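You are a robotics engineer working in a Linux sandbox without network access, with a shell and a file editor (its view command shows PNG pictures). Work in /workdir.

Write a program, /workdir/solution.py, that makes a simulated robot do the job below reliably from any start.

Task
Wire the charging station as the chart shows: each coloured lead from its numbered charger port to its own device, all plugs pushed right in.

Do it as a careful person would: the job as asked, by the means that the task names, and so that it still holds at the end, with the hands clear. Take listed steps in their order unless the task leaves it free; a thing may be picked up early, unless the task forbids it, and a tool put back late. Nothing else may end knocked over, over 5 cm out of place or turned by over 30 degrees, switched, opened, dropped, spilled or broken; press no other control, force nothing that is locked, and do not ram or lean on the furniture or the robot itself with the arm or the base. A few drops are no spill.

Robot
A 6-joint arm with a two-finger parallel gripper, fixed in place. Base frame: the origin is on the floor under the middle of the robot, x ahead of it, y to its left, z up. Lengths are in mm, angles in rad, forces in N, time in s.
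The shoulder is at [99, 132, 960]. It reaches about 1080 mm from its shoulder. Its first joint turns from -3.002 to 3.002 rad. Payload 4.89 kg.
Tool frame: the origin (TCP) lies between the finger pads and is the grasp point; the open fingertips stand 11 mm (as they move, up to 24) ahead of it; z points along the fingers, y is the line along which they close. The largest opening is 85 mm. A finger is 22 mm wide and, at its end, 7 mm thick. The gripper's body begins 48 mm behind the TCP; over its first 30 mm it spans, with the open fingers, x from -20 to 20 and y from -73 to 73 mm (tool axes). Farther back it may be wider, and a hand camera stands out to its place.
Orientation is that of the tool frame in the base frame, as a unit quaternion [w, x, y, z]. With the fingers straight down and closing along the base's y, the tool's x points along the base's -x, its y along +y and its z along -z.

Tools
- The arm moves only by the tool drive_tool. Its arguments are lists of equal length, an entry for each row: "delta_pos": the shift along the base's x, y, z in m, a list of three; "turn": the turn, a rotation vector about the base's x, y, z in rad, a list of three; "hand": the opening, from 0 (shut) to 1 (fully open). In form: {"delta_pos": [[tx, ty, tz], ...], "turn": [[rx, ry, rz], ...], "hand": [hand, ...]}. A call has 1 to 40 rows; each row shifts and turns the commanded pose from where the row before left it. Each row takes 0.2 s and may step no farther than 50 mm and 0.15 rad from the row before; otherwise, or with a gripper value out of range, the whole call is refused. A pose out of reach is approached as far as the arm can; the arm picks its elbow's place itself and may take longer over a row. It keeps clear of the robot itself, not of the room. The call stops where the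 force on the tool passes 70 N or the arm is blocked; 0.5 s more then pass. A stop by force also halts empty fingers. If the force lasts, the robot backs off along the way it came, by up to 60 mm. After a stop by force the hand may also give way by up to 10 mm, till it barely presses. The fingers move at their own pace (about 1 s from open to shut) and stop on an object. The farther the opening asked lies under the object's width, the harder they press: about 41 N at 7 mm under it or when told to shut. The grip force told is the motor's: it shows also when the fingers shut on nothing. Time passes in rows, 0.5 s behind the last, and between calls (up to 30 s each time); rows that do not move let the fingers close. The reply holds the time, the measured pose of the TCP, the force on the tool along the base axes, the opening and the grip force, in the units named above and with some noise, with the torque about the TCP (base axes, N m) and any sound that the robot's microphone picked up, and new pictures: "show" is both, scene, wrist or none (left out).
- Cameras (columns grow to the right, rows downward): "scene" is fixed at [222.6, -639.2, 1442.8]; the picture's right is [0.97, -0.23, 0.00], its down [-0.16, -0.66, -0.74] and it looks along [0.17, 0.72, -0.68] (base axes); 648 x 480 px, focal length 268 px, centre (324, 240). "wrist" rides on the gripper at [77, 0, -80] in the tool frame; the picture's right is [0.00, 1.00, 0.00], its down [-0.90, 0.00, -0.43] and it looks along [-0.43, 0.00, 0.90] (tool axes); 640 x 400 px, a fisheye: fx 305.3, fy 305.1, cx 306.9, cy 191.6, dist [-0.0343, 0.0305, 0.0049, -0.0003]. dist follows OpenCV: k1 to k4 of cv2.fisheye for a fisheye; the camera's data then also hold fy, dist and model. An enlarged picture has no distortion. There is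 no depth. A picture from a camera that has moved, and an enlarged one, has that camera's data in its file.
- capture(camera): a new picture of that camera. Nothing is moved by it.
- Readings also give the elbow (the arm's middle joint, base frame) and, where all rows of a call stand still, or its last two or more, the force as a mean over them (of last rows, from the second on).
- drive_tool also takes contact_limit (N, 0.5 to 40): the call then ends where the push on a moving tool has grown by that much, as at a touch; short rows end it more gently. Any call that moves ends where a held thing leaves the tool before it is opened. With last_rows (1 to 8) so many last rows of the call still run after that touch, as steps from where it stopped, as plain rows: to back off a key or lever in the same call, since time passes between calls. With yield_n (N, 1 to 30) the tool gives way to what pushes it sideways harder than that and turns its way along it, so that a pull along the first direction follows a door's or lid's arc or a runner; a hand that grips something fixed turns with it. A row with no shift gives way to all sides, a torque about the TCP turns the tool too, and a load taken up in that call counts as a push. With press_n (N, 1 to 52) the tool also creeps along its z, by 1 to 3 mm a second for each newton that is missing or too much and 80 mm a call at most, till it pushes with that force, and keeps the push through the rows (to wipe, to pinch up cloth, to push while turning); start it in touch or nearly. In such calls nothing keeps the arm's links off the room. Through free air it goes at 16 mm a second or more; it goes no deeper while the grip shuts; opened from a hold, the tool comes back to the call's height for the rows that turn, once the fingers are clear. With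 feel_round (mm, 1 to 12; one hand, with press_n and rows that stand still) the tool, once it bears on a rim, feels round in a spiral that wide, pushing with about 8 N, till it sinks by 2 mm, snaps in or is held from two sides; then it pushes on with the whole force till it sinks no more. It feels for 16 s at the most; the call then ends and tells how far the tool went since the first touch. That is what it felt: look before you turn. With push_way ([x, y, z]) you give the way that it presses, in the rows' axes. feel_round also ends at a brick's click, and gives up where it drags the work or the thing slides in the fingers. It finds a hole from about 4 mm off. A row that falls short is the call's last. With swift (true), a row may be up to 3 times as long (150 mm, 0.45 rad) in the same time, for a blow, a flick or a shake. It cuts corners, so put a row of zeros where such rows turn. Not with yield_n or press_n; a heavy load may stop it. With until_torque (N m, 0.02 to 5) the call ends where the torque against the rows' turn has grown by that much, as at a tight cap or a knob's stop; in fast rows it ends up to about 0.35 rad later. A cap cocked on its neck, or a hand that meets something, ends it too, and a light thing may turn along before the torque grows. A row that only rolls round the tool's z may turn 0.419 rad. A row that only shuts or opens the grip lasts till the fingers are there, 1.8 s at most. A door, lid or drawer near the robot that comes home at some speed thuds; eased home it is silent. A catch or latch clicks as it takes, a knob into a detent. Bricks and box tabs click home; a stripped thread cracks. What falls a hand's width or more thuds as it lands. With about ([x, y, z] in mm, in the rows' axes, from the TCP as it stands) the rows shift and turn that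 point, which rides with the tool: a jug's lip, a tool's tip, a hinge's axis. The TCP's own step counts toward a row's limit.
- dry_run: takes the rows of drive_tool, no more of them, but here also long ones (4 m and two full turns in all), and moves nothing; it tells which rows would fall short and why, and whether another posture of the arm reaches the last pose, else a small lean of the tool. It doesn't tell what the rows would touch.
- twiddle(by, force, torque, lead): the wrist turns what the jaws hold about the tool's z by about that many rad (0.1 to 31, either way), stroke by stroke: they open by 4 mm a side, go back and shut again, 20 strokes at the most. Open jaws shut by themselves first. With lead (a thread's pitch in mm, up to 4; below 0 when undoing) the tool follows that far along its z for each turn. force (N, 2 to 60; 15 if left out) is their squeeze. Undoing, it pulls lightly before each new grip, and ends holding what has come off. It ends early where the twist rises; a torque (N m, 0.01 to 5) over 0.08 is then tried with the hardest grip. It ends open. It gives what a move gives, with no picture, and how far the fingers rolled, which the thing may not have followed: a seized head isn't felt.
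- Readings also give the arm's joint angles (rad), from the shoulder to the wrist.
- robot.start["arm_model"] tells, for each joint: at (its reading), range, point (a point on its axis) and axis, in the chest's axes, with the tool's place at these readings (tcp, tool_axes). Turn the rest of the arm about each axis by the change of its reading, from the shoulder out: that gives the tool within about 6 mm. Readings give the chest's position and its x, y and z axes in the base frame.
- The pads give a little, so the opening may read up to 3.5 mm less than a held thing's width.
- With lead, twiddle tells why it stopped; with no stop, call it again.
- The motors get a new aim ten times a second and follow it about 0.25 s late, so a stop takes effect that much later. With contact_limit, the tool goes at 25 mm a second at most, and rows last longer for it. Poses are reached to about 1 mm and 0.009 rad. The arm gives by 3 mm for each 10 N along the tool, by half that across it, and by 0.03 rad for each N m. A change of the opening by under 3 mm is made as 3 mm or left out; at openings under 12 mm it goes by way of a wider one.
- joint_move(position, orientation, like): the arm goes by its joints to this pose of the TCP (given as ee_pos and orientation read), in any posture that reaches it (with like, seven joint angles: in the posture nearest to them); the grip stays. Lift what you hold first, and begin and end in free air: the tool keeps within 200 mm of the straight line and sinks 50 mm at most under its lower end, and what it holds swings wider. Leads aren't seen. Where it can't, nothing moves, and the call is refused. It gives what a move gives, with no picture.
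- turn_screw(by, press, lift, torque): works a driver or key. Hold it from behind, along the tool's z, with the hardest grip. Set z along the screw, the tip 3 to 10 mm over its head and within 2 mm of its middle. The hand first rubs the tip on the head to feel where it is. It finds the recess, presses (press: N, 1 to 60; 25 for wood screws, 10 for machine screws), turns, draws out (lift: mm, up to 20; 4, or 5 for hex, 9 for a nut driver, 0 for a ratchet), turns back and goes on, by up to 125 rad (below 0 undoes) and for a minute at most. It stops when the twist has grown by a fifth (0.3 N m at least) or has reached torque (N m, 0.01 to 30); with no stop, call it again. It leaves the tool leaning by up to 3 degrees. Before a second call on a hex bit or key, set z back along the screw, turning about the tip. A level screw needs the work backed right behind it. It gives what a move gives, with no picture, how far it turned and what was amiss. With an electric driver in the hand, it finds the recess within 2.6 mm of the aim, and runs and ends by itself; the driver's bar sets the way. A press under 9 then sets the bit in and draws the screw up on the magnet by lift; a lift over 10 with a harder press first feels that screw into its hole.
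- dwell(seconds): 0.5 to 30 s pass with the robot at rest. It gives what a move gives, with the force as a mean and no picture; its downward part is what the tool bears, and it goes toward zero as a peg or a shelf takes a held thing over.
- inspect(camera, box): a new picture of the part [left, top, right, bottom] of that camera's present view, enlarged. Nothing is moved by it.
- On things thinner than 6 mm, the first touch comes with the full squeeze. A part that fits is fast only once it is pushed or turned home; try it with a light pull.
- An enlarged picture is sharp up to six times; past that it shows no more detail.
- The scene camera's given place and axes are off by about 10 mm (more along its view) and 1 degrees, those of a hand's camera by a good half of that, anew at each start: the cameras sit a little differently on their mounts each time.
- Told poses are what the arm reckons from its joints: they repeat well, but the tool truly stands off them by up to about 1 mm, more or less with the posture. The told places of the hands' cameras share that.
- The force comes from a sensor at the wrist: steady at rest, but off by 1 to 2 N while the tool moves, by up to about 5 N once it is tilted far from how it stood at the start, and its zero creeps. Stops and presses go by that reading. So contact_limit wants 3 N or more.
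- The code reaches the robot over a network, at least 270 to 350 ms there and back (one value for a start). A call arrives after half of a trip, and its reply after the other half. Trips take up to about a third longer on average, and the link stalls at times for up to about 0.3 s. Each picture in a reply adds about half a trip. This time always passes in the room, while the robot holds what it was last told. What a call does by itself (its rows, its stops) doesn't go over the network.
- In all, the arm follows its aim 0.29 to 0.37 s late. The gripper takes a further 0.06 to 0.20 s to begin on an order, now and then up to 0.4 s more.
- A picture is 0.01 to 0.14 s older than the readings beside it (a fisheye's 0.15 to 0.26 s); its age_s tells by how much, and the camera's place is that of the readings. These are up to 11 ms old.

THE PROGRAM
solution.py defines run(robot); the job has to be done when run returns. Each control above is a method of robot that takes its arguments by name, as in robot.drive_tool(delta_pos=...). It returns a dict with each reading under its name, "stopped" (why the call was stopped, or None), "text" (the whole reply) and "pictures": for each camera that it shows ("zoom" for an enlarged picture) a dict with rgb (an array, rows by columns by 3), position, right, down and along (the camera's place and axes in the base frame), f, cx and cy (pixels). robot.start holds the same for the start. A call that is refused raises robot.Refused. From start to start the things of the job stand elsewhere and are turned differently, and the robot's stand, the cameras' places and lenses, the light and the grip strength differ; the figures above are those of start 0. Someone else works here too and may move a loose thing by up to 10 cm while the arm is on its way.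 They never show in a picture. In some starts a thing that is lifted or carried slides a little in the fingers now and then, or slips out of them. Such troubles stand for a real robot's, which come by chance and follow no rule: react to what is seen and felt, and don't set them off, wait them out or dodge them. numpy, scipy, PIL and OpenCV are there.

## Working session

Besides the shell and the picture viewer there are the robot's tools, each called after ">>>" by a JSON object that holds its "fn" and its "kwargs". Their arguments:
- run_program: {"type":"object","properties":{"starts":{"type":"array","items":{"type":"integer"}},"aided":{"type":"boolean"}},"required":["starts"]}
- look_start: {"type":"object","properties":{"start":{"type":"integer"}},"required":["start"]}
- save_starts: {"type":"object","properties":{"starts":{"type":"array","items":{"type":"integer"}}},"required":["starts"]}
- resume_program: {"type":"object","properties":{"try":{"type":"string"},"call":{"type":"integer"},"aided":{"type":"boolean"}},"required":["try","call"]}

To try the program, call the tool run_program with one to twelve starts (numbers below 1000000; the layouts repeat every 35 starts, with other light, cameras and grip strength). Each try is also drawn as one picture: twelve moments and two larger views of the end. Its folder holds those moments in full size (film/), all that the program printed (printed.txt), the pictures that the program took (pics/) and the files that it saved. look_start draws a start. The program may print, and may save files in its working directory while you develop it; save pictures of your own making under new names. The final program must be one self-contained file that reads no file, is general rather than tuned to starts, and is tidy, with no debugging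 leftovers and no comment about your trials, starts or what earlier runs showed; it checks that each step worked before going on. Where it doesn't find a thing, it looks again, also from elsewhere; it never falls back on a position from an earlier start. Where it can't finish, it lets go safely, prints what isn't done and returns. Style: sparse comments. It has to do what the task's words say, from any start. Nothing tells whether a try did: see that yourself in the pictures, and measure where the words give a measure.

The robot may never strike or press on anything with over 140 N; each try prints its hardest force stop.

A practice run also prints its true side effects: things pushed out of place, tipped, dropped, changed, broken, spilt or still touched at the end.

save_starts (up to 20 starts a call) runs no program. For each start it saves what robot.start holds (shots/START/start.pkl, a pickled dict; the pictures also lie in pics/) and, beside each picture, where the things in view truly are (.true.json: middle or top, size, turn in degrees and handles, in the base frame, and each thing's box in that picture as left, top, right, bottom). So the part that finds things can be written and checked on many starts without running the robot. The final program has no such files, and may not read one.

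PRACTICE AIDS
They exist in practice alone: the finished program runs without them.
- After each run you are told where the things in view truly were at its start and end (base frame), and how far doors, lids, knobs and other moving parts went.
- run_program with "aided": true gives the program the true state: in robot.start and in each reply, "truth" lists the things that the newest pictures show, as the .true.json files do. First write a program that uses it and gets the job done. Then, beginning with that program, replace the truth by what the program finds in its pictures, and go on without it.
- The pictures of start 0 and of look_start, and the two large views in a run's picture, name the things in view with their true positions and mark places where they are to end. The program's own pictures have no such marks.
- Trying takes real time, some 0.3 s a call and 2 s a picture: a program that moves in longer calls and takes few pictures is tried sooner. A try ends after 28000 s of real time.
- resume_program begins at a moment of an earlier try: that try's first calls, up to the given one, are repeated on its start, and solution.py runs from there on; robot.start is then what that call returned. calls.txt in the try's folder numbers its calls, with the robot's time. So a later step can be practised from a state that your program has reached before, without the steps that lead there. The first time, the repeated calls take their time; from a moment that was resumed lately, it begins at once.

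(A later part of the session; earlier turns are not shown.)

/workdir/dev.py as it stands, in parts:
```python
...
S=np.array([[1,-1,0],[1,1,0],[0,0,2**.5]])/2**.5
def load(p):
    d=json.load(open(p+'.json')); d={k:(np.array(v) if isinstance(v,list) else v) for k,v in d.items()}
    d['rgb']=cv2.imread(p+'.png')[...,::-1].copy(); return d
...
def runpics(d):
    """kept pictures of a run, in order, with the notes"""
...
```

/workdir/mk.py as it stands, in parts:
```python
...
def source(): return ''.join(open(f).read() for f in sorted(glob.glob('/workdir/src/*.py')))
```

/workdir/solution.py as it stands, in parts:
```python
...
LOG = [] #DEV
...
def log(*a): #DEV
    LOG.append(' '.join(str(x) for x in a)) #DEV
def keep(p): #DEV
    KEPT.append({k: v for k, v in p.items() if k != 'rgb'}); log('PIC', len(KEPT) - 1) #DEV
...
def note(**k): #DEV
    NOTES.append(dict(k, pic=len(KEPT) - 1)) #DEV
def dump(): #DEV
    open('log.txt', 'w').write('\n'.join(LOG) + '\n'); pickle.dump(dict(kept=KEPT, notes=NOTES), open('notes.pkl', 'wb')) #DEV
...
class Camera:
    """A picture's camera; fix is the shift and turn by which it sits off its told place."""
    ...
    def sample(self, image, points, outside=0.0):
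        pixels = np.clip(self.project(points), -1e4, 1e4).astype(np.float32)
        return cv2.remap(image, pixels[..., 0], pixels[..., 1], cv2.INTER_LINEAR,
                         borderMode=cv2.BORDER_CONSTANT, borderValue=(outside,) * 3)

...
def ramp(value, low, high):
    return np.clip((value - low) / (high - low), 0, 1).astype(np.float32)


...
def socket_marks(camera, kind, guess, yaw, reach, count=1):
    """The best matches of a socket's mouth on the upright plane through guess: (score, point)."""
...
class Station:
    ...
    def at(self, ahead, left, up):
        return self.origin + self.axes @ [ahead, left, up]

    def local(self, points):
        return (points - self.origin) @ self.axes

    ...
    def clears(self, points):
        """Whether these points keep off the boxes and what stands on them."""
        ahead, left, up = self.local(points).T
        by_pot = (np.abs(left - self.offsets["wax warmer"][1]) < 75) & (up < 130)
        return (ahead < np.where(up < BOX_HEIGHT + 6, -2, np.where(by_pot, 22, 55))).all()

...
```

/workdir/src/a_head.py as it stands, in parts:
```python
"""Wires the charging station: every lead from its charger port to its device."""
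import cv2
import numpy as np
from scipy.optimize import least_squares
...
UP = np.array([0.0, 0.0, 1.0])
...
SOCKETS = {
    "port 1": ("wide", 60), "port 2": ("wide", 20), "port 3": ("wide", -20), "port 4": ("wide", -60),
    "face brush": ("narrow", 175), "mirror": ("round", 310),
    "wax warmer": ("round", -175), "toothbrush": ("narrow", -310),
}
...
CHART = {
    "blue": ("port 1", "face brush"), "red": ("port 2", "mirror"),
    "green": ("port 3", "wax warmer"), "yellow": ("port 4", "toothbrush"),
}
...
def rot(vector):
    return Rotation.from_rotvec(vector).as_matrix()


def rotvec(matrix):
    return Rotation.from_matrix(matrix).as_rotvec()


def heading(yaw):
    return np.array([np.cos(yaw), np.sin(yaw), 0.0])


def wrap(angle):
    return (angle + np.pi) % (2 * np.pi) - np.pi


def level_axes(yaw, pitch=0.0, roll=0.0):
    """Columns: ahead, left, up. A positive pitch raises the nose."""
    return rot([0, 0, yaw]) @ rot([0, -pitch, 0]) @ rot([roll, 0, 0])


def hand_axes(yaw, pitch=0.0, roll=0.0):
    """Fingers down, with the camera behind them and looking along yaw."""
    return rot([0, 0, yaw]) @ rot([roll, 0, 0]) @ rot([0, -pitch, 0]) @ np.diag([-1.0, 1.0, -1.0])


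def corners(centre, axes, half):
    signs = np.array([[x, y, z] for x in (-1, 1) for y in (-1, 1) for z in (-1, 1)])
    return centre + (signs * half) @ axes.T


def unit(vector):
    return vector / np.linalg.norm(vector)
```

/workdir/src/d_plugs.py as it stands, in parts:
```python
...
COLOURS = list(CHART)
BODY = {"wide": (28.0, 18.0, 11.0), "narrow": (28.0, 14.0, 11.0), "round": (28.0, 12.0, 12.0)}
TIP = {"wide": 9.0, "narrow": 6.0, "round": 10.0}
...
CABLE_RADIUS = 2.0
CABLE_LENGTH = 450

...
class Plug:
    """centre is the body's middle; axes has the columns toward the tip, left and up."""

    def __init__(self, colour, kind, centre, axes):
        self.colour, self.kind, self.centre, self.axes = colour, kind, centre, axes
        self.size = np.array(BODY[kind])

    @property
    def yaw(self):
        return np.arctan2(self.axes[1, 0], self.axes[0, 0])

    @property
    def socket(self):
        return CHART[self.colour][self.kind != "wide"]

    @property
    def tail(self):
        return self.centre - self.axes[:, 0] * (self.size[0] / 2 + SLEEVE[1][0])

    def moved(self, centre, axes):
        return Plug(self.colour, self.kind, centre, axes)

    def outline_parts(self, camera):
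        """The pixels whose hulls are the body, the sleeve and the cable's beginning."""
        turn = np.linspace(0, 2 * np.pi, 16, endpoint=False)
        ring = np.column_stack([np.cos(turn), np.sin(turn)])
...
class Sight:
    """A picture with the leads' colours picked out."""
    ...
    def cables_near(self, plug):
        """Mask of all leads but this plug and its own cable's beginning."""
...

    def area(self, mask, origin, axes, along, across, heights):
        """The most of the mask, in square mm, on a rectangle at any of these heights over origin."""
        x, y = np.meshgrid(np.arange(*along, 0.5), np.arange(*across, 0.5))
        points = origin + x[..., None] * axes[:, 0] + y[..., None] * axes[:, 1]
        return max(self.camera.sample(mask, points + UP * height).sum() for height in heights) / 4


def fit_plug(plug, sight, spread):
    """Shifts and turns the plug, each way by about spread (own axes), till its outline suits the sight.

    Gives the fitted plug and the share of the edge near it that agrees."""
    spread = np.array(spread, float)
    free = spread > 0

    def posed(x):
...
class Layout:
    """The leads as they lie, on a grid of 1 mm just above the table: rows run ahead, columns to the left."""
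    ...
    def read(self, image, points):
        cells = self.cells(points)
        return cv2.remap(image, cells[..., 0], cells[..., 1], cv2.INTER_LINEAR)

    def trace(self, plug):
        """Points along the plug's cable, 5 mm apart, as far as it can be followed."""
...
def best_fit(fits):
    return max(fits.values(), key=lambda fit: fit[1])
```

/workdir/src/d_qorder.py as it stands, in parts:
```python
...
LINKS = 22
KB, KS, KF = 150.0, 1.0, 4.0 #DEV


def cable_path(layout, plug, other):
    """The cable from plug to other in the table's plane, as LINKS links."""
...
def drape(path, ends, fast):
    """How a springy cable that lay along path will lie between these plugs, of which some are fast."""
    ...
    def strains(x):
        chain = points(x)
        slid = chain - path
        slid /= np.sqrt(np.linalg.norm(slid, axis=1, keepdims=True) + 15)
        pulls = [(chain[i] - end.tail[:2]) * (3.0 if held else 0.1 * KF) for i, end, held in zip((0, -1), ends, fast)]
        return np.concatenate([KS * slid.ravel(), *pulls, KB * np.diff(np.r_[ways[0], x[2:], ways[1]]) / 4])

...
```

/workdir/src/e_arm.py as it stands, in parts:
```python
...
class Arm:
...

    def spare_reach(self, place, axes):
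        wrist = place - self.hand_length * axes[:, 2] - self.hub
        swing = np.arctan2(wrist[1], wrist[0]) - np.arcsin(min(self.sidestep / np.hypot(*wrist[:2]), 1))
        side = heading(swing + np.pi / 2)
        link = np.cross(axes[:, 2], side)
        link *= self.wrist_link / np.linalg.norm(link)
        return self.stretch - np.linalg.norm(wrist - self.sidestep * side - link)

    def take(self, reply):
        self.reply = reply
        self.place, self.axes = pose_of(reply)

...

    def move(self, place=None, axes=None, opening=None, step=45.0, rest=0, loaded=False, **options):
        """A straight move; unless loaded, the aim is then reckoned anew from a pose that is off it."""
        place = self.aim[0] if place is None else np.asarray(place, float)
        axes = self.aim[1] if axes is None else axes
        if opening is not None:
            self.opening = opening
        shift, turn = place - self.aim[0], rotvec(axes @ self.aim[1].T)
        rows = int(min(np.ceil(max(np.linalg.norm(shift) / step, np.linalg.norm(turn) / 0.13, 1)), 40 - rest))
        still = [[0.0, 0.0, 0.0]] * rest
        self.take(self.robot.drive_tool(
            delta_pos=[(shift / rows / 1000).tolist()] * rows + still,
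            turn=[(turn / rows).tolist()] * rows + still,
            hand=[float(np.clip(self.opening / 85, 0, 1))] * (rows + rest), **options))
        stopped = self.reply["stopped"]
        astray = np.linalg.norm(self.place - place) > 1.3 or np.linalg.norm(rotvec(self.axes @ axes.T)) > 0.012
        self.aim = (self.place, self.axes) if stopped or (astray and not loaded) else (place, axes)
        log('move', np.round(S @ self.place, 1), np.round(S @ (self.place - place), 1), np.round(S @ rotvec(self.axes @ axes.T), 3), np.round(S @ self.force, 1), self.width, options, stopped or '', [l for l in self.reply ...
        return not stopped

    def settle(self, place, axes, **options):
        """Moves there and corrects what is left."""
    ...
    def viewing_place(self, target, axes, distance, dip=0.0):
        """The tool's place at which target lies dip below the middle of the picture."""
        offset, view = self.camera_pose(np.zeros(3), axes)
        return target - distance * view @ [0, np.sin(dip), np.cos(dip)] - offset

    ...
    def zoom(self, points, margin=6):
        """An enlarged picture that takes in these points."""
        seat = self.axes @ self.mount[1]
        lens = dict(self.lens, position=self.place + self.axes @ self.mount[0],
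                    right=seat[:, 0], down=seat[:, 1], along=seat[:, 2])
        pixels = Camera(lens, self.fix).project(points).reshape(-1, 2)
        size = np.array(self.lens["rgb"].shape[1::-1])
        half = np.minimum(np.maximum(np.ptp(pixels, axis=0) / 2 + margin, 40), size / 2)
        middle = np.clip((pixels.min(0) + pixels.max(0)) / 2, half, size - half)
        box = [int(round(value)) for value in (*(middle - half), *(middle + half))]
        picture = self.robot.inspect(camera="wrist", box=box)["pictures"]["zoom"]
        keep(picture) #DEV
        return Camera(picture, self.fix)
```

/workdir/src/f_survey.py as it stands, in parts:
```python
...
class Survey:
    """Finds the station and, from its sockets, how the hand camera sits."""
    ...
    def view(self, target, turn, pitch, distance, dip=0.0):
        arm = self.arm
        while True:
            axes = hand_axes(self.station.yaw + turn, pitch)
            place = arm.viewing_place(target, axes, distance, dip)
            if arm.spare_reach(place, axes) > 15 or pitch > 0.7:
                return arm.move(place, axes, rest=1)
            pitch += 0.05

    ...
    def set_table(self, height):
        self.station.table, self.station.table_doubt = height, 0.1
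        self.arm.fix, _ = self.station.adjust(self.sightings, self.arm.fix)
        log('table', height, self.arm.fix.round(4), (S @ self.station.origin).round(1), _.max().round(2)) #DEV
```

View /workdir/v/a.png

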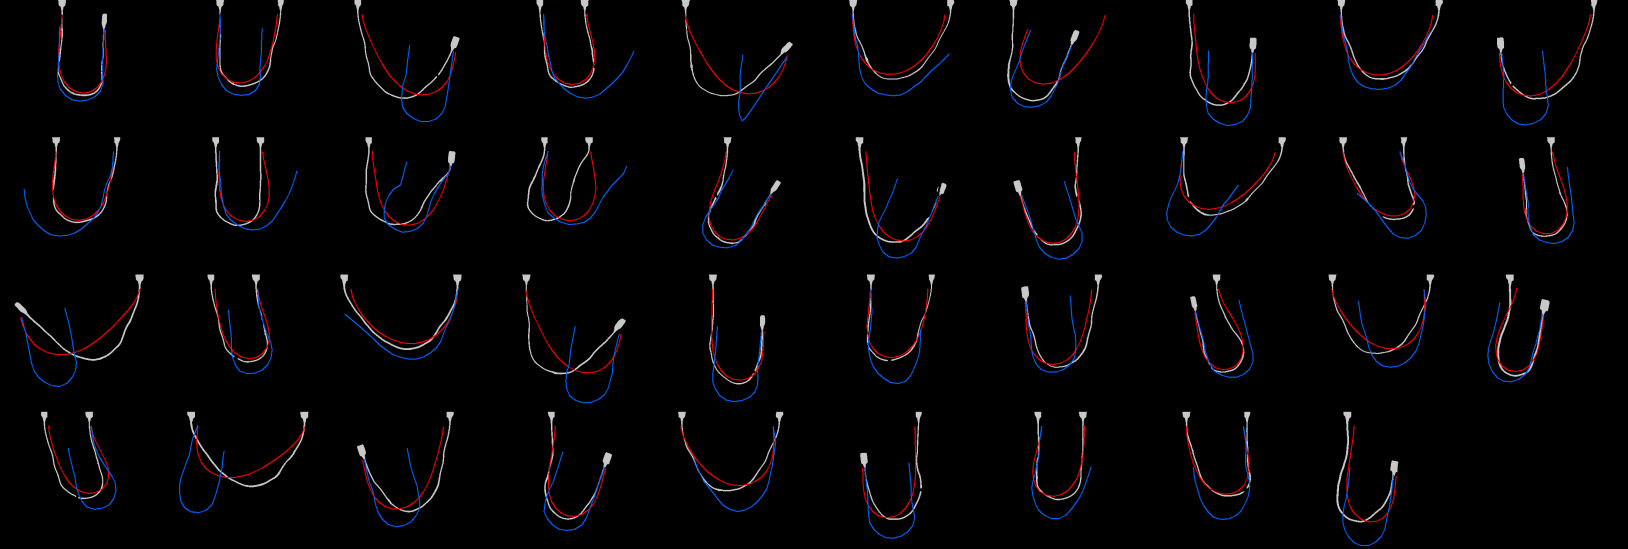

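```bash
cd /workdir && python3 - <<'E'
s=open('src/d_plugs.py').read()
s=s.replace("CABLE_LENGTH = 450","CABLE_LENGTH = 470")
s=s.replace('''    def area(self, mask, origin, axes, along, across, heights):
        """The most of the mask, in square mm, on a rectangle at any of these heights over origin."""
        x, y = np.meshgrid(np.arange(*along, 0.5), np.arange(*across, 0.5))
        points = origin + x[..., None] * axes[:, 0] + y[..., None] * axes[:, 1]
        return max(self.camera.sample(mask, points + UP * height).sum() for height in heights) / 4
''','''    def area(self, mask, origin, axes, along, across, heights):
        """The most of the mask, in square mm, on a rectangle at any of these heights over origin."""
        x, y = np.meshgrid(np.arange(*along, 0.5), np.arange(min(across), max(across), 0.5))
        points = origin + x[..., None] * axes[:, 0] + y[..., None] * axes[:, 1]
        return max(self.camera.sample(mask, points + UP * height).sum() for height in heights) / 4

    def overlaid(self, plug):
        """Whether another lead lies across the plug."""
        others = np.delete(self.masks, COLOURS.index(plug.colour), -1).max(-1)
        width, height = plug.section
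        zones = (((-13, 13), width / 2 - 2, height / 2), ((-24, -14), 2, 3), ((16, 14 + TIP[plug.kind]), 2.5, 2))
        return sum(self.area(others, plug.centre, plug.axes if plug.upright else level_axes(plug.yaw),
                             along, (-half, half), [rise]) for along, half, rise in zones) > 7
''')
s=s.replace('''    @property
    def tail(self):''','''    @property
    def upright(self):
        return abs(self.axes[2, 1]) < 0.7

    @property
    def section(self):
        """Width and height as it lies."""
        return self.size[1:] if self.upright else self.size[:0:-1]

    @property
    def tail(self):''')
open('src/d_plugs.py','w').write(s)

s=open('src/d_qorder.py').read()
s=s.replace("KB, KS, KF = 150.0, 1.0, 4.0 #DEV\n","")
s=s.replace("3.0 if held else 0.1 * KF","3.0 if held else 0.8").replace("KS * slid.ravel()","slid.ravel()").replace("KB * np.diff(np.r_[ways[0], x[2:], ways[1]]) / 4","42 * np.diff(np.r_[ways[0], x[2:], ways[1]])")
s+='''def hindrance(chain, plug, margin):
    """From 0 to 1: how much a cable along chain is in the way of taking this plug."""
    dense = np.concatenate([chain, (chain[1:] + chain[:-1]) / 2])
    body = np.array([plug.centre[:2] + along * plug.axes[:2, 0] for along in (-12, 2, 16)])
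    return float(ramp(-np.linalg.norm(dense[:, None] - body, axis=-1).min(), -margin, -10))


def next_socket(layout, loose, homes, handicap):
    """The socket to wire next, so that the fewest loose plugs will end up under a cable."""
    hindered, tangle = {}, {}
    for colour, pair in CHART.items():
        free = [name for name in pair if name in loose]
        if not free:
            continue
        ends = [loose.get(name, homes[name]) for name in pair]
        path = cable_path(layout, *ends) if pair[0] in loose else cable_path(layout, *ends[::-1])[::-1]
        apart = unit(homes[pair[1]].centre - homes[pair[0]].centre)
        for wired in {frozenset(), frozenset(free[:1]), frozenset(free[1:]), frozenset(free)}:
            fast = [name in wired or name not in loose for name in pair]
            ends = [homes[name] if held else loose[name] for name, held in zip(pair, fast)]
            chain = drape(path, ends, fast) if wired else path
            parts = {pair[0]: chain[7:], pair[1]: chain[:-7]}
            hindered[colour, wired] = {name: hindrance(parts.get(name, chain), plug, 42 if wired else 24)
                                       for name, plug in loose.items()}
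            span = ends[1].centre - ends[0].centre
            tangle[colour, wired] = 1.5 * ramp(-span @ apart, -70, 20) + ramp(np.linalg.norm(span), 330, 450)

    @functools.lru_cache(maxsize=None)
    def best(wired):
        options = []
        for name in loose.keys() - wired:
            then = wired | {name}
            colour = loose[name].colour
            cost = sum(hindered[lead, wired & set(pair)][name]
                       for lead, pair in CHART.items() if (lead, frozenset()) in hindered)
            cost += tangle[colour, then & set(CHART[colour])] + (0 if wired else handicap[name])
            options.append((cost + best(then)[0], name))
        return min(options, default=(0.0, None))

    log('ORDER', best(frozenset())) #DEV
    return best(frozenset())[1]


'''
open('src/d_qorder.py','w').write(s)
s=open('src/a_head.py').read()
s=s.replace("import cv2\n","import functools\n\nimport cv2\n")
open('src/a_head.py','w').write(s)

s=open('src/e_arm.py').read()
i=s.index("\n    def spare_reach"); j=s.index("    def take(")
s=s[:i]+'''        self.spin_way = np.sign(axes[-1] @ np.array(model["tool_axes"])[2])
        self.spin_limit = min(np.abs(model["range"][-1]))
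        self.spin_zero = 0.0
        self.spin_zero = model["at"][-1] - self.posture(self.place, self.axes)[1]

    def posture(self, place, axes):
        """The reach to spare at this pose, and the last joint's angle."""
        wrist = place - self.hand_length * axes[:, 2] - self.hub
        swing = np.arctan2(wrist[1], wrist[0]) - np.arcsin(min(self.sidestep / np.hypot(*wrist[:2]), 1))
        side = heading(swing + np.pi / 2)
        link = self.wrist_link * unit(np.cross(axes[:, 2], side))
        spin = self.spin_zero - self.spin_way * np.arctan2(link @ axes[:, 1], link @ axes[:, 0])
        return self.stretch - np.linalg.norm(wrist - self.sidestep * side - link), wrap(spin)

    def reaches(self, place, axes):
        spare, spin = self.posture(place, axes)
        return spare > 12 and abs(spin) < self.spin_limit - 0.08

'''+s[j:]
s=s.replace('''        shift, turn = place - self.aim[0], rotvec(axes @ self.aim[1].T)
''','''        spin = self.posture(place, axes)[1] - self.posture(*self.aim)[1]
        if abs(spin) > 2.2:
            halfway = (place + self.aim[0]) / 2, axes @ rot([0, 0, -self.spin_way * spin / 2])
            return self.move(*halfway, step=step, **options) and self.move(place, axes, None, step, rest, **options)
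        shift, turn = place - self.aim[0], rotvec(axes @ self.aim[1].T)
''')
s=s.replace("rest=0, loaded=False, **options","rest=0, **options").replace("(astray and not loaded)","astray")
s=s.replace('"""A straight move; unless loaded, the aim is then reckoned anew from a pose that is off it."""','"""A straight move, turning the way that the last joint allows; false if it was stopped."""')
s=s.replace('''        picture = self.robot.inspect(camera="wrist", box=box)["pictures"]["zoom"]
        keep(picture) #DEV
''','''        picture = self.robot.inspect(camera="wrist", box=box)["pictures"]["zoom"]
        keep(picture) #DEV
        told = Camera(picture, np.zeros(6))
        log('drift', (told.place - told.axes @ self.mount[1].T @ self.mount[0] - self.place).round(1), rotvec(told.axes @ self.mount[1].T @ self.axes.T).round(4), 'spin', round(self.posture(self.place, self.axes)[1], 2), self.reply['joint angles'][-1]) #DEV
        self.axes = told.axes @ self.mount[1].T
        self.place = told.place - self.axes @ self.mount[0]
''')
open('src/e_arm.py','w').write(s)
s=open('src/f_survey.py').read()
s=s.replace("if arm.spare_reach(place, axes) > 15 or pitch > 0.7:","if arm.reaches(place, axes) or pitch > 0.7:")
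open('src/f_survey.py','w').write(s)
E
cat > src/g_grasp.py <<'E'
# ---------------------------------------------------------------- ways to hold a plug

FINGERTIP = 23.4
PITCHES = np.radians([0, 5, 10, 14, 18, 22, -10])
LEANS = [(pitch, 0.0) for pitch in PITCHES] + [
    (pitch, roll) for pitch in np.radians([0, 12, 20]) for roll in np.radians([9, -9])]
FINGER_GAPS = ((5, 5), (3, 3), (1.3, 6), (6, 1.3), (1.6, 1.6))


def hand_points(opening):
    """Corners of the hand and its camera in the tool frame."""
    half = opening / 2
    outline = ((11, half + 7, FINGERTIP), (11, half + 22, -7), (14, half + 34, -32), (20, 68, -52), (45, 50, -80))
    points = [[sx * x, sy * y, z] for x, y, z in outline for sx in (-1, 1) for sy in (-1, 1)]
    return np.concatenate([points, corners([80, 0, -85], np.eye(3), [25, 30, 28])])


@dataclass
class Grasp:
    cost: float
    place: np.ndarray
    axes: np.ndarray
    opening: float
    purpose: str  # "insert", "shift" (to a better spot) or "drag" (by the cable)
    draw: np.ndarray = None  # the first move, out from under other cables


class Planner:
    """Tool poses for taking, laying down and inserting plugs. A held plug is given in the tool frame."""

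    def __init__(self, arm, station):
        self.arm, self.station = arm, station
        self.pad_middle = 0.0

    def possible(self, place, axes, opening=30.0):
        return self.arm.reaches(place, axes) and self.station.clears(place + hand_points(opening) @ axes.T)

    def finger_pose(self, point, yaw, pitch, roll, lift, opening):
        """The pose with the fingers astride point and their lowest corner lift above the table."""
        axes = hand_axes(yaw, pitch, roll)
        height = self.station.origin[2] + lift + 11 * abs(np.sin(pitch)) + (opening / 2 + 7) * abs(np.sin(roll))
        return point + axes @ [0, -self.pad_middle, (height - point[2]) / axes[2, 2] - FINGERTIP], axes

    def between_pads(self, plug, place, axes):
        """The plug as it is held once the pads have squared it up."""
        centre, nose = (plug.centre - place) @ axes, unit(plug.axes[:, 0] @ axes * [1, 0, 1])
        centre[1] = self.pad_middle
        side = np.array([0, -np.sign(nose[0]), 0])
        frame = np.column_stack([nose, side, np.cross(nose, side)])
        return plug.moved(centre, frame if plug.upright else frame @ rot([np.pi / 2, 0, 0]))

    def insertion_pose(self, held, gap, roll, pitch=0.0):
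        """The pose at which the held plug's body stands gap in front of its socket."""
        station = self.station
        tip = station.socket(held.socket) + station.axes[:, 0] * (TIP[held.kind] - gap)
        wanted = level_axes(station.yaw, pitch, roll)
        axes = wanted @ held.axes.T
        return tip - wanted[:, 0] * (TIP[held.kind] + held.size[0] / 2) - axes @ held.centre, axes

    @staticmethod
    def rolls(plug):
        """Only a round plug goes in when rolled about its axis."""
        return np.radians(sorted(range(-45, 46, 5), key=abs) if plug.kind == "round" else [0])

    def insertion_roll(self, held):
        """The least roll at which the arm reaches the socket, or None."""
        return next((roll for roll in self.rolls(held)
                     if self.arm.reaches(*self.insertion_pose(held, -8, roll))), None)

    def body_poses(self, plug, point, lift, opening, flips=(0, np.pi)):
        """Possible poses astride point: (cost, place, axes, whether the plug can go in from that grip)."""
        for flip in flips:
            for pitch, roll in LEANS:
                place, axes = self.finger_pose(point, plug.yaw + flip, pitch, roll,
                                               max(lift - 3 * abs(np.sin(pitch)), 1), opening)
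                if not self.possible(place, axes, opening):
                    continue
                final = None
                if plug.upright and not flip and -9.5 < (point - plug.centre) @ plug.axes[:, 0] < 0.5:
                    final = self.insertion_roll(self.between_pads(plug, place, axes))
                cost = 4 * abs(pitch) + 14 * abs(roll) + flip / 3 + (7 if final is None else 3 * abs(final))
                yield cost, place, axes, final is not None
                if final == 0:
                    return

    def body_grasps(self, plug, sight, wary):
        """A cable on the table may pass under a raised fingertip; when wary, cables count as off the table."""
        cables = sight.cables_near(plug)
        level = level_axes(plug.yaw)
        foot = np.r_[plug.centre[:2], self.station.origin[2]]
        width, height = plug.section
        nose = 14 + TIP[plug.kind]
        covered = sight.overlaid(plug)
        log('near', plug.colour, plug.kind, 'covered', covered, 'upright', plug.upright) #DEV

        def area(along, across, heights):
            return sight.area(cables, foot, level, along, across, heights)

        for offset in (-3, -6, 0, -9, -12, -15, -18, 4, 8, 12, 16, 19):
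            along = (offset - 12.5, offset + 12.5)
            heights = [2, 8, 14] if wary or covered else [2, 6]
            options = []
            for gaps in FINGER_GAPS:
                pinched = under = 0
                for side, gap in zip((1, -1), gaps):
                    edges = side * (width / 2 + np.array([-1.5, gap - 1.2, gap + 8]))
                    pinched += area(along, edges[:2], heights) * (gap > 2 or covered)
                    under += area(along, edges[1:], heights)
                cost = 0.15 * (10 - sum(gaps)) + (pinched > 3) * (12 + pinched / 5)
                options.append((cost + (under > 3) * (9 + under / 15 if wary or covered else 2.5), gaps, under > 3))
            cost, gaps, shallow = min(options)
            draw = None
            if covered:
                front, rear = (area(part, (-width / 2, width / 2), [height]) for part in ((offset, nose), (-26, offset)))
                draw = level[:, 0] * (-45 if front >= rear else 30) + UP * 8
            point = plug.centre + level @ [offset, (gaps[0] - gaps[1]) / 2, 0]
            for extra, place, axes, insert in self.body_poses(plug, point, 5.0 if shallow else 1.5, width + sum(gaps)):
                if draw is None or self.possible(place + draw, axes):
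                    yield Grasp(cost + extra + 0.1 * abs(offset + 3), place, axes, width + sum(gaps),
                                "insert" if insert else "shift", draw)

    def cable_grasps(self, plug, layout, anchor):
        """Ways to drag the plug to a bare spot by its cable; anchor is where the other end is fast, or None."""
        path = layout.trace(plug)[:32]
        room = layout.room(plug, path)

        def free(*points):
            return layout.read(room, np.array([points])).min()

        for index in range(3, len(path) - 2, 2):
            back = unit(path[index + 2] - path[index - 2])
            poses = [(8 * abs(pitch), self.finger_pose(path[index], np.arctan2(back[1], back[0]) + flip, pitch, 0, 0.3, 16))
                     for pitch in PITCHES for flip in (np.pi, 0)]
            cost, (place, axes) = next((pose for pose in poses if self.possible(*pose[1], 16)), (0, (None, None)))
            if place is None:
                continue
            drags = []
            for length in (45, 80, 120):
                for turn in np.radians(np.arange(-90, 91, 30)):
                    draw = length * rot([0, 0, turn]) @ back
                    trail = plug.centre
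                    for share in np.linspace(0.1, 1, 10):
                        hand = path[index] + share * draw
                        trail = hand + unit(trail - hand) * np.linalg.norm(plug.centre - path[index])
                    taut = anchor is not None and np.linalg.norm(hand - anchor) > CABLE_LENGTH - 60 - 5 * index
                    if not taut and self.possible(place + draw, axes, 16) and self.station.local(hand)[0] > -330:
                        spare = free(trail, trail + 14 * unit(trail - hand), trail - 16 * unit(trail - hand))
                        drags.append((0.15 * max(28 - spare, 0) + length / 100 + abs(turn) / 3, tuple(draw)))
            if drags:
                extra, draw = min(drags)
                yield Grasp(9 + cost + extra + 0.1 * index + max(21 - free(path[index]), 0),
                            place, axes, 16, "drag", draw + UP * 6)

    def laying_pose(self, held, now, room, layout, anchor):
        """A pose that lays the held plug on a bare spot near where it is now; on its side, it is tipped over."""
        station = self.station
        points = layout.points[::6, ::6]
        ahead, left, _ = np.moveaxis(station.local(points), -1, 0)
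        bearing = np.arctan2(now.centre[1], now.centre[0])
        options = []
        for yaw in (now.yaw, now.yaw + np.clip(wrap(bearing - now.yaw), -0.5, 0.5), station.yaw):
            free = np.min([layout.read(room, points + heading(yaw) * along) for along in (-20, -2, 16)], axis=0)
            cost = (np.linalg.norm(points - now.centre, axis=-1) + 12 * np.maximum(28 - free, 0)
                    + 50 * abs(wrap(yaw - now.yaw)))
            if anchor is not None:
                cost += 20 * np.maximum(np.linalg.norm(points - anchor, axis=-1) - 380, 0)
            cost[(ahead > -60) | (ahead < -300) | (np.abs(left) > 420)] = np.inf
            options += [(cost.flat[i], points.reshape(-1, 3)[i], yaw) for i in np.argsort(cost, axis=None)[:600]]
        on_side = abs(held.axes[1, 1]) < 0.5
        solid = np.concatenate([hand_points(30)[4:], corners(held.centre, held.axes, held.size / 2)])
        for _, spot, yaw in sorted(options, key=lambda option: option[0]):
            lying = held.moved(np.r_[spot[:2], station.origin[2] + held.size[2] / 2], level_axes(yaw))
            for roll in np.radians([35, 145] if on_side else [0]):
                axes = level_axes(yaw, 0, roll) @ held.axes.T
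                place = lying.centre - axes @ held.centre
                place[2] = station.origin[2] + (2.5 if on_side else 0.5) - (solid @ axes[2]).min()
                poses = self.body_poses(lying, lying.centre - 3 * lying.axes[:, 0], 1.5, 28, flips=[0])
                if self.possible(place, axes) and any(insert and cost < 4 for cost, _, _, insert in poses):
                    log('set down', (S @ spot).round(), round(np.degrees(yaw)), round(_)) #DEV
                    return place, axes
        return None


E
cat > src/g_job.py <<'E'
# ---------------------------------------------------------------- the job

VIEWPOINTS = ((-190, 0, 330), (-250, 150, 340), (-250, -150, 340), (-130, 0, 300), (-340, 0, 400))


class Job:
    def __init__(self, robot):
        self.arm = Arm(robot)
        self.survey = Survey(self.arm)
        self.station = self.planner = self.layout = None
        self.held = self.first_grip = None
        self.seated = set()
        self.tries = dict.fromkeys(SOCKETS, 0)
        self.gap_limit = dict.fromkeys(SOCKETS, -0.1)
        self.random = np.random.default_rng(0)

    # Looking

    def sight(self, points):
        return Sight(self.arm.zoom(points), self.survey.gains)

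    def rise(self, height):
        arm = self.arm
        if self.station.local(arm.place)[2] < height - 2:
            arm.move([*arm.place[:2], self.station.origin[2] + height])

    def overview(self, viewpoint):
        arm, station = self.arm, self.station
        self.rise(90)
        arm.move(station.at(*viewpoint), hand_axes(station.yaw, -0.05), opening=85, rest=1)
        ahead, left, _ = viewpoint
        sights = [self.sight(corners(station.at(ahead + 40, left + side, 0), station.axes, [160, 230, 0]))
                  for side in (-200, 200)]
        self.layout = Layout(sights, station.at(-225, 0, 0), station.yaw, 225, 600)
        note(kind='over', fix=arm.fix, origin=station.origin, yaw=station.yaw, gains=self.survey.gains, offsets=station.offsets) #DEV

    def feel_table(self):
        """Touches the table at a bare spot to learn its height."""
        arm, station, layout = self.arm, self.station, self.layout
        room = cv2.distanceTransform((layout.masks.max(-1) < 0.5).astype(np.uint8), cv2.DIST_L2, 5)
        ahead, left, _ = np.moveaxis(station.local(layout.points), -1, 0)
        axes = hand_axes(station.yaw)
        for _ in range(4):
            score = np.minimum(room, 45) - 0.04 * np.hypot(ahead + 120, left + 40)
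            score[(ahead > -50) | (ahead < -280) | (np.abs(left) > 330)] = -99
            spot = layout.points[np.unravel_index(score.argmax(), score.shape)].copy()
            room[np.linalg.norm(layout.points - spot, axis=-1) < 60] = 0
            spot[2] = station.origin[2] + FINGERTIP
            if not self.planner.possible(spot, axes):
                continue
            arm.move(spot + UP * 70, axes, opening=24)
            if arm.move(spot + UP * 10, step=10, contact_limit=6):
                touched = not arm.move(spot - UP * 7, step=1.0, contact_limit=4)
                height = arm.place[2] - FINGERTIP
                if touched and abs(height - station.origin[2]) < 3.5:
                    self.survey.set_table(height)
                    return
            self.rise(90)

    def home(self, name):
        """The plug that belongs in this socket, pushed right in."""
        colour = next(colour for colour, pair in CHART.items() if name in pair)
        kind, axes = SOCKETS[name][0], self.station.axes
        return Plug(colour, kind, self.station.socket(name) - axes[:, 0] * BODY[kind][0] / 2, axes)

    def anchor(self, plug):
        others = self.seated.intersection(CHART[plug.colour]) - {plug.socket}
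        return self.home(others.pop()).tail if others else None

    def loose_plugs(self):
        """The plugs that the last overview shows on the table, by their sockets."""
        loose = {}
        eye = self.layout.sights[0].camera.place
        for colour, pair in CHART.items():
            found = self.layout.plugs(colour)
            for name in self.seated.intersection(pair):
                ray = self.home(name).centre - eye
                seeming = eye + ray * (self.layout.table + 6 - eye[2]) / ray[2]
                found = [fits for fits in found if np.linalg.norm(best_fit(fits)[0].centre - seeming) > 18]
            options = []
            for names in (pair, pair[::-1]):
                chosen = {name: fits[SOCKETS[name][0]] for name, fits in zip(names, found)}
                options.append((sum(quality - 0.3 * (name in self.seated) for name, (_, quality) in chosen.items()),
                                {name: plug for name, (plug, _) in chosen.items()}))
            loose.update(max(options, key=lambda option: option[0])[1])
        return loose

    def look_at(self, centre, yaw, half, opening=30.0):
        arm = self.arm
        bearing = np.arctan2(centre[1], centre[0])
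        for pitch in (0, 0.15, 0.3, 0.45, 0.6, 0.75):
            for turn in (yaw, yaw + np.pi, self.station.yaw, bearing):
                axes = hand_axes(turn, pitch)
                place = arm.viewing_place(centre, axes, 175, 0.04)
                if self.planner.possible(place, axes, opening):
                    self.rise(85)
                    arm.move(place, axes, opening=opening, rest=1)
                    return self.sight(corners(centre, level_axes(yaw), half))
        return None

    def examine(self, rough):
        """The plug as a near view shows it, with that view."""
        for _ in range(2):
            sight = self.look_at(rough.centre, rough.yaw, [50, 45, 0])
            if sight is None:
                break
            near = Layout([sight], np.r_[rough.centre[:2], self.station.origin[2]], rough.yaw, 60, 60)
            fits = [best_fit(fits) for fits in near.plugs(rough.colour, (0.0, np.pi / 2))]
            plugs = [plug for plug, quality in fits if quality > 0.5]
            if not plugs:
                break
            plug = min(plugs, key=lambda plug: np.linalg.norm(plug.centre - rough.centre))
            if np.linalg.norm(plug.centre - rough.centre) < 12:
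                return plug, sight
            rough = plug
        return None, None

    # Holding

    def to_tool(self, plug):
        return plug.moved((plug.centre - self.arm.place) @ self.arm.axes, self.arm.axes.T @ plug.axes)

    def to_world(self, held):
        return held.moved(self.arm.place + self.arm.axes @ held.centre, self.arm.axes @ held.axes)

    def holding(self):
        return self.held is not None and self.arm.width > 8

    def grip_sight(self):
        arm = self.arm
        sight = self.sight(corners(arm.place + arm.axes @ [-8, 0, FINGERTIP - 4], arm.axes, [44, 18, 0]))
        plug = self.to_world(self.held) #DEV
        note(kind='held', colour=plug.colour, pk=plug.kind, centre=plug.centre, axes=plug.axes, place=self.arm.place, tool=self.arm.axes, truth=[t for t in self.arm.robot.capture(camera='wrist').get('truth', []) if t['name'] == f'{plug.colour} {plug.kind} plug'] if 'truth' in self.arm.robot.start else None) #DEV
        return sight

    def sag(self, held, sight):
        """How far the plug seems to sit aside, higher and more nose-down than held says, and the fit's quality."""
        plug = self.to_world(held)
        seen, quality = fit_plug(plug, sight, [0, 2, 3, 0, 0.2, 0])
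        return np.r_[((seen.centre - plug.centre) @ plug.axes)[1:], rotvec(plug.axes.T @ seen.axes)[1]], quality

    def take(self, plug, grasp):
        arm = self.arm
        arm.move([*grasp.place[:2], max(arm.place[2], grasp.place[2] + 45)], grasp.axes, opening=grasp.opening)
        arm.move(grasp.place + UP * 30, grasp.axes)
        arm.move(grasp.place + UP * 14, grasp.axes, step=8, contact_limit=6)
        arm.move(grasp.place, grasp.axes, step=3, contact_limit=5)
        if arm.place[2] > grasp.place[2] + 4.5 or not arm.move(opening=0, rest=2):
            return False
        if grasp.purpose == "drag":
            return 0.5 < arm.width < 6
        if abs(arm.width - plug.section[0]) > 1.2:
            return False
        self.held = self.planner.between_pads(plug, arm.place, arm.axes)
        if grasp.purpose == "shift":
            return True
        sight = self.grip_sight()
        seen, quality = fit_plug(self.to_world(self.held), sight, [3, 2, 0, 0, 0, 0])
        log('taken', ((seen.centre - self.to_world(self.held).centre) @ seen.axes).round(2), round(quality, 2)) #DEV
        if quality > 0.5:
            self.held = self.to_tool(seen)
            self.planner.pad_middle += 0.6 * (self.held.centre[1] - self.planner.pad_middle)
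        self.first_grip = self.held, self.sag(self.held, sight)[0]
        return True

    def check_grip(self, sight):
        """Follows a slide in the fingers; false if the plug is lost or badly askew."""
        first, then = self.first_grip
        now, quality = self.sag(first, sight)
        aside, rise, tipping = now - then
        log('grip', round(aside, 1), round(rise, 1), round(-np.degrees(tipping), 1), round(quality, 2)) #DEV
        if abs(rise) < 0.7 and abs(tipping) < 0.04:
            rise = tipping = 0.0
        self.held = first.moved(first.centre + first.axes @ [0, aside, rise], first.axes @ rot([0, tipping, 0]))
        return quality > 0.5 and abs(tipping) < 0.35

    def carry(self, place, axes=None, **options):
        """Moves the held plug, once more if that was stopped; false if it is lost."""
        for _ in range(2):
            if not self.holding() or self.arm.move(place, axes, **options):
                break
        return self.holding()

    def let_go(self, opening):
        arm = self.arm
        self.held = None
        arm.move(opening=opening, rest=2)
        arm.move(arm.place - arm.axes[:, 2] * 30, step=12)

    def lay_down(self, source):
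        """Lays the held plug, which the last overview shows as source, on a bare spot."""
        arm, layout = self.arm, self.layout
        room = layout.room(source, layout.trace(source)[:14])
        pose = self.planner.laying_pose(self.held, self.to_world(self.held), room, layout, self.anchor(source))
        place, axes = pose or (np.r_[arm.place[:2], self.station.origin[2] + FINGERTIP + 2], arm.axes)
        self.rise(75)
        if self.carry([*place[:2], arm.place[2]], axes, step=25) and self.carry(place + UP * 18, axes, step=20):
            arm.move(place, axes, step=4, contact_limit=5)
        self.let_go(arm.width + 8)

    # Plugging in

    def gap(self):
        plug = self.to_world(self.held)
        return (self.home(plug.socket).centre - plug.centre) @ self.station.axes[:, 0]

    def push(self):
        arm = self.arm
        arm.move(arm.aim[0] + self.station.axes[:, 0] * (self.gap() + 14), step=2, contact_limit=25)

    def feel(self):
        arm, way = self.arm, self.station.axes[:, 0]
        arm.move(arm.aim[0] + way * (self.gap() - TIP[self.held.kind] - 1), step=2, contact_limit=5)
        arm.move(rest=3, press_n=24, feel_round=6, push_way=way.tolist())
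        if self.gap() < TIP[self.held.kind] - 1.5:
            self.push()

    def plug_in(self):
        arm, station, planner = self.arm, self.station, self.planner
        kind, socket = self.held.kind, station.socket(self.held.socket)
        way, left, _ = station.axes.T
        roll = planner.insertion_roll(self.held) or 0.0
        place, axes = planner.insertion_pose(self.held, TIP[kind] + 25, roll)
        if not (self.carry([*place[:2], max(place[2] + 35, arm.place[2])], axes, step=30)
                and self.carry(place + UP * 12, axes, step=20)):
            return False
        for enter, pitch, enough in ((self.push, 0, 1.5), (self.feel, 0, 2.8), (self.feel, 0.07, 2.8), (self.feel, -0.07, 2.8)):
            arm.settle(*planner.insertion_pose(self.held, TIP[kind] + 9, roll))
            sight = self.grip_sight()
            if not self.holding() or not self.check_grip(sight):
                return False
            score, mark = socket_marks(sight.camera, kind, socket, station.yaw, (4, 4))[0]
            aside = left * ((mark - socket) @ left) * (score > 0.6)
            log('mark', round(float(score), 2), ((mark - socket) @ station.axes).round(2)) #DEV
            place, axes = planner.insertion_pose(self.held, TIP[kind] + 4, roll, pitch)
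            if not arm.reaches(place + way * (TIP[kind] + 4), axes):
                continue
            arm.settle(place + aside, axes)
            if self.holding():
                enter()
            log('PUSH', self.held.socket, enter.__name__, pitch, 'gap', round(self.gap(), 1), ((arm.place - place - aside) @ station.axes).round(1), self.gap() < enough) #DEV
            if not self.holding() or self.gap() < enough:
                return self.holding()
            arm.move(arm.place - way * (TIP[kind] + 9 - self.gap()), step=4, rest=1)
        return False

    def push_again(self, plug):
        """Takes a plug that sticks in its socket and pushes it on; false if it could not."""
        arm, planner = self.arm, self.planner
        opening = plug.size[1] + 10
        for roll in planner.rolls(plug):
            for pitch in PITCHES[:-1]:
                axes = hand_axes(self.station.yaw, pitch, roll)
                place = plug.centre - plug.axes[:, 0] * 4 - axes @ [0, planner.pad_middle, FINGERTIP - 4]
                if not arm.reaches(place + plug.axes[:, 0] * 15, axes):
                    continue
                arm.move(place - axes[:, 2] * 35, axes, opening=opening)
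                gripped = arm.move(place, axes, step=4, contact_limit=5) and arm.move(opening=0, rest=2)
                self.held = planner.between_pads(plug, arm.place, arm.axes)
                pushed = gripped and self.holding()
                if pushed:
                    self.push()
                self.let_go(opening)
                return pushed
        return False

    def check_socket(self, name):
        """Looks whether the plug is right in, and pushes it on if it is not; true if it was."""
        home, way = self.home(name), self.station.axes[:, 0]
        pushed = False
        for attempt in range(3):
            sight = self.look_at(home.centre - way * 8, self.station.yaw, [36, 24, 0], opening=40)
            plug, quality = fit_plug(home, sight, [5, 1, 0, 0, 0, 0.03]) if sight else (home, 0.0)
            gap = (home.centre - plug.centre) @ way
            log('CHECK', name, 'gap', round(gap, 2), ((plug.centre - home.centre) @ self.station.axes).round(2), round(quality, 2)) #DEV
            note(kind='check', name=name) #DEV
            if quality < 0.6 or not -2.5 < gap < TIP[home.kind]:
                break
            if pushed and gap < 0.7:
                self.gap_limit[name] = max(self.gap_limit[name], gap + 0.35)
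            if gap < self.gap_limit[name]:
                self.seated.add(name)
                return attempt == 0
            pushed = attempt < 2 and self.push_again(plug)
        self.seated.discard(name)
        return False

    # The whole

    def choose_grasp(self, plug, sight):
        """The best grasp; the more often this plug was tried, the more the choice varies."""
        tries = self.tries[plug.socket]
        grasps = [*self.planner.body_grasps(plug, sight, wary=tries % 3 == 2),
                  *self.planner.cable_grasps(plug, self.layout, self.anchor(plug))]
        whims = {purpose: self.random.uniform(0, 4 * max(tries - 2, 0)) for purpose in ("insert", "shift", "drag")}
        return min(grasps, default=None,
                   key=lambda grasp: grasp.cost + whims[grasp.purpose] + self.random.uniform(0, 0.3 * tries))

    def handle(self, rough):
        """Plugs this plug in, or brings it to where that can be done; false if nothing was touched."""
        arm = self.arm
        plug, sight = self.examine(rough)
        if plug is None or (plug.socket in self.seated and self.check_socket(plug.socket)):
            return False
        grasp = self.choose_grasp(plug, sight)
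        self.tries[plug.socket] += 1
        if grasp is None:
            return False
        log('GRASP', plug.socket, round(grasp.cost, 1), grasp.purpose, ((grasp.place - plug.centre) @ plug.axes).round(1), grasp.opening, grasp.draw) #DEV
        taken = self.take(plug, grasp)
        if not taken: log('NOT TAKEN', arm.width) #DEV
        if taken and grasp.draw is not None:
            arm.move(arm.place + UP * 2)
            arm.move(arm.place + grasp.draw, step=8, contact_limit=6)
        if not taken or not self.carry(arm.place + UP * 55 - heading(plug.yaw) * 12, step=20):
            self.let_go(grasp.opening)
            return True
        bare = grasp.draw is None or not self.grip_sight().overlaid(self.to_world(self.held))
        if grasp.purpose == "insert" and bare and self.plug_in():
            self.let_go(plug.size[1] + 8)
            self.check_socket(plug.socket)
        elif self.holding():
            self.lay_down(plug)
        else:
            log('LOST') #DEV
            self.let_go(grasp.opening)
        return True

    def handle_next(self):
        loose = self.loose_plugs()
        log('LOOSE', list(loose), sorted(self.seated)) #DEV
        homes = {name: self.home(name) for name in SOCKETS}
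        while loose:
            handicap = {name: 0.25 * max(self.tries[name] - 1, 0) - 0.0003 * self.station.local(plug.centre)[0]
                        for name, plug in loose.items()}
            if self.handle(loose.pop(next_socket(self.layout, loose, homes, handicap))):
                return True
        return False

    def run(self):
        self.survey.run()
        self.station = self.survey.station
        self.planner = Planner(self.arm, self.station)
        self.overview(VIEWPOINTS[0])
        self.feel_table()
        searches = 0
        for _ in range(45):
            if len(self.seated) == len(SOCKETS) and all([self.check_socket(name) for name in SOCKETS]):
                return
            if len(self.seated) == len(SOCKETS):
                continue
            self.overview(VIEWPOINTS[searches % len(VIEWPOINTS)])
            if self.handle_next():
                searches = 0
                continue
            searches += 1
            for name in SOCKETS.keys() - self.seated:
                self.check_socket(name)

    def withdraw(self):
        arm = self.arm
        if self.holding():
            arm.move([*arm.place[:2], self.station.origin[2] + FINGERTIP + 2], step=6, contact_limit=5)
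            self.let_go(arm.width + 8)
        if self.station is not None:
            self.rise(90)
            arm.move(self.station.at(*VIEWPOINTS[0]), hand_axes(self.station.yaw), opening=85)


def run(robot):
    job = Job(robot)
    try:
        job.run()
    except (Failure, robot.Refused) as trouble:
        print("Stopped:", trouble)
    finally: #DEV
        dump() #DEV
    job.withdraw()
    missing = [name for name in SOCKETS if name not in job.seated]
    print("Not plugged in: " + ", ".join(missing) if missing else "All leads are plugged in.")
E
sed -i 's/^import functools$/import functools\nfrom dataclasses import dataclass/' src/a_head.py
cat > ev.py <<'E'
import sys,glob,re
for d in sorted(glob.glob(f'runs/{sys.argv[1]}_start*')):
    L=open(d+'/log.txt').read().split('\n'); out=[]; pic=0; order=[]
    for l in L:
        w=l.split()
        if l.startswith('PIC'): pic=w[1]
        elif l.startswith('ORDER'): order.append(float(re.findall(r'\d+\.\d+',l)[0]))
        elif l.startswith('GRASP'):
            m=re.match(r'GRASP (.*?) ([\d.]+) (\w+) \[(.*?)\] (\S+) (.*)',l)
            out.append(f"\n{m[1]} p{pic}: c{m[2]} {m[3]}{'' if m[6]=='None' else '+draw'} off{m[4].split()[0]}")
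        elif l.startswith('taken'): 
            if float(w[-1])<.62: out.append(l)
        elif l.startswith('grip'):
            v=[float(x) for x in w[1:]]
            if abs(v[1])>.9 or abs(v[2])>2.5 or v[3]<.62: out.append(f'grip{v}')
        elif l.startswith('PUSH'):
            m=re.match(r'PUSH .* (push|feel) (\S+) gap (\S+) \[(.*)\] (\w+)',l); v=m[4].split(); out.append(f'{m[1]}({m[3]};{v[1]},{v[2]})')
        elif l.startswith('CHECK'):
            m=re.match(r'CHECK (.*) gap (\S+) .* (\S+)$',l)
            if not -1.7<float(m[2])<-.1 or float(m[3])<.8: out.append(f'check[{m[1]} p{pic} {m[2]} q{m[3]}]')
        elif l.startswith(('set down','LOST','NOT','CHART')): out.append(l)
        elif 'stopped' in l and 'as was asked' not in l and 'it sank' not in l: out.append('STOP['+l.split('stopped')[1][:60]+']')
    lines=[x.strip() for x in ' '.join(out).split('\n') if x.strip()]
    plain=[x for x in lines if re.match(r'^[\w ]+: c[0-3]\.\d insert off\S+ push\([^)]*\)$',x)]
    print(d[5:],len(lines),'grasps,',len(plain),'plain; order cost %.1f'%order[0] if order else '', 'pics',pic)
    for i,x in enumerate(lines):
        if len(sys.argv)>2 or x not in plain: print(' ',i,x[:230])
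E
python3 build.py && python3 -m pyflakes solution.py 2>&1 | head; python3 - <<'E'
import mk,time,pickle; exec(mk.source())
from dev import runpics
class R: start=pickle.load(open('shots/1/start.pkl','rb'))
P,N=runpics('runs/011_start1'); O=[n for n in N if n['kind']=='over']
j=Job(R); 
for k,pic,seated in ((1,None,[]),(2,21,['wax warmer']),(7,49,['wax warmer','port 3','face brush','port 2']),(11,69,['wax warmer','port 3','face brush','port 2','port 4','toothbrush'])):
    n=O[k]; st=Station(n['origin'],n['yaw']); st.offsets=n['offsets']; j.station=st; j.planner=Planner(j.arm,st); j.seated=set(seated)
    t=time.time()
    j.layout=Layout([Sight(Camera(P[n['pic']-i],n['fix']),n['gains']) for i in (0,1)],st.at(-225,0,0),st.yaw,225,600)
    loose=j.loose_plugs(); t1=time.time()
    print(list(loose),next_socket(j.layout,loose,{n:j.home(n) for n in SOCKETS},dict.fromkeys(SOCKETS,0)),LOG[-1],round(t1-t,1),round(time.time()-t1,1))
    if pic:
        rough=loose['mirror' if k==2 else 'port 1']; s=Sight(Camera(P[pic],n['fix']),n['gains']); t=time.time()
        p=best_fit(Layout([s],np.r_[rough.centre[:2],st.origin[2]],rough.yaw,60,60).plugs(rough.colour,(0,np.pi/2))[0])[0]
        g=j.choose_grasp(p,s); print('  ',round(g.cost,1),g.purpose,((g.place-p.centre)@p.axes).round(1),g.opening,g.draw,g.axes[:,2].round(2),round(time.time()-t,1)); t=time.time()
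        held=j.planner.between_pads(p,g.place,g.axes)
        if g.purpose!='drag': j.planner.laying_pose(held,p,j.layout.room(p,j.layout.trace(p)[:14]),j.layout,j.anchor(p)); print('  ',LOG[-1],(S@p.centre).round(),round(time.time()-t,1))
E
```

```text
python3.13: No module named pyflakes
['port 1', 'face brush', 'mirror', 'port 2', 'wax warmer', 'port 3', 'port 4', 'toothbrush'] face brush ORDER (np.float32(0.0), 'face brush') 5.2 0.2
['port 1', 'face brush', 'mirror', 'port 2', 'port 3', 'port 4', 'toothbrush'] face brush ORDER (np.float32(0.0), 'face brush') 4.8 0.2
   3.3 insert [-7.9 -3.6 22.7] 22.0 None [ 0.24 -0.09 -0.97] 1.2
   set down [618. 780. 747.] -58 36 [643. 806. 747.] 1.0
['port 1', 'mirror', 'toothbrush', 'port 4'] port 1 ORDER (np.float32(1.7440631), 'port 1') 4.9 0.2
   2.9 insert [-3.  -2.4 22.9] 25.3 None [ 0.  0. -1.] 1.5
   set down [624. 552. 747.] -55 54 [611. 500. 746.] 0.7
['port 1', 'mirror', 'port 2'] port 1 ORDER (np.float32(1.5417535), 'port 1') 5.5 0.1
   13.5 drag [-88.7   4.9  18.2] 16 [-79.8142003   -5.44916787   6.        ] [ 0.  0. -1.] 1.3
```

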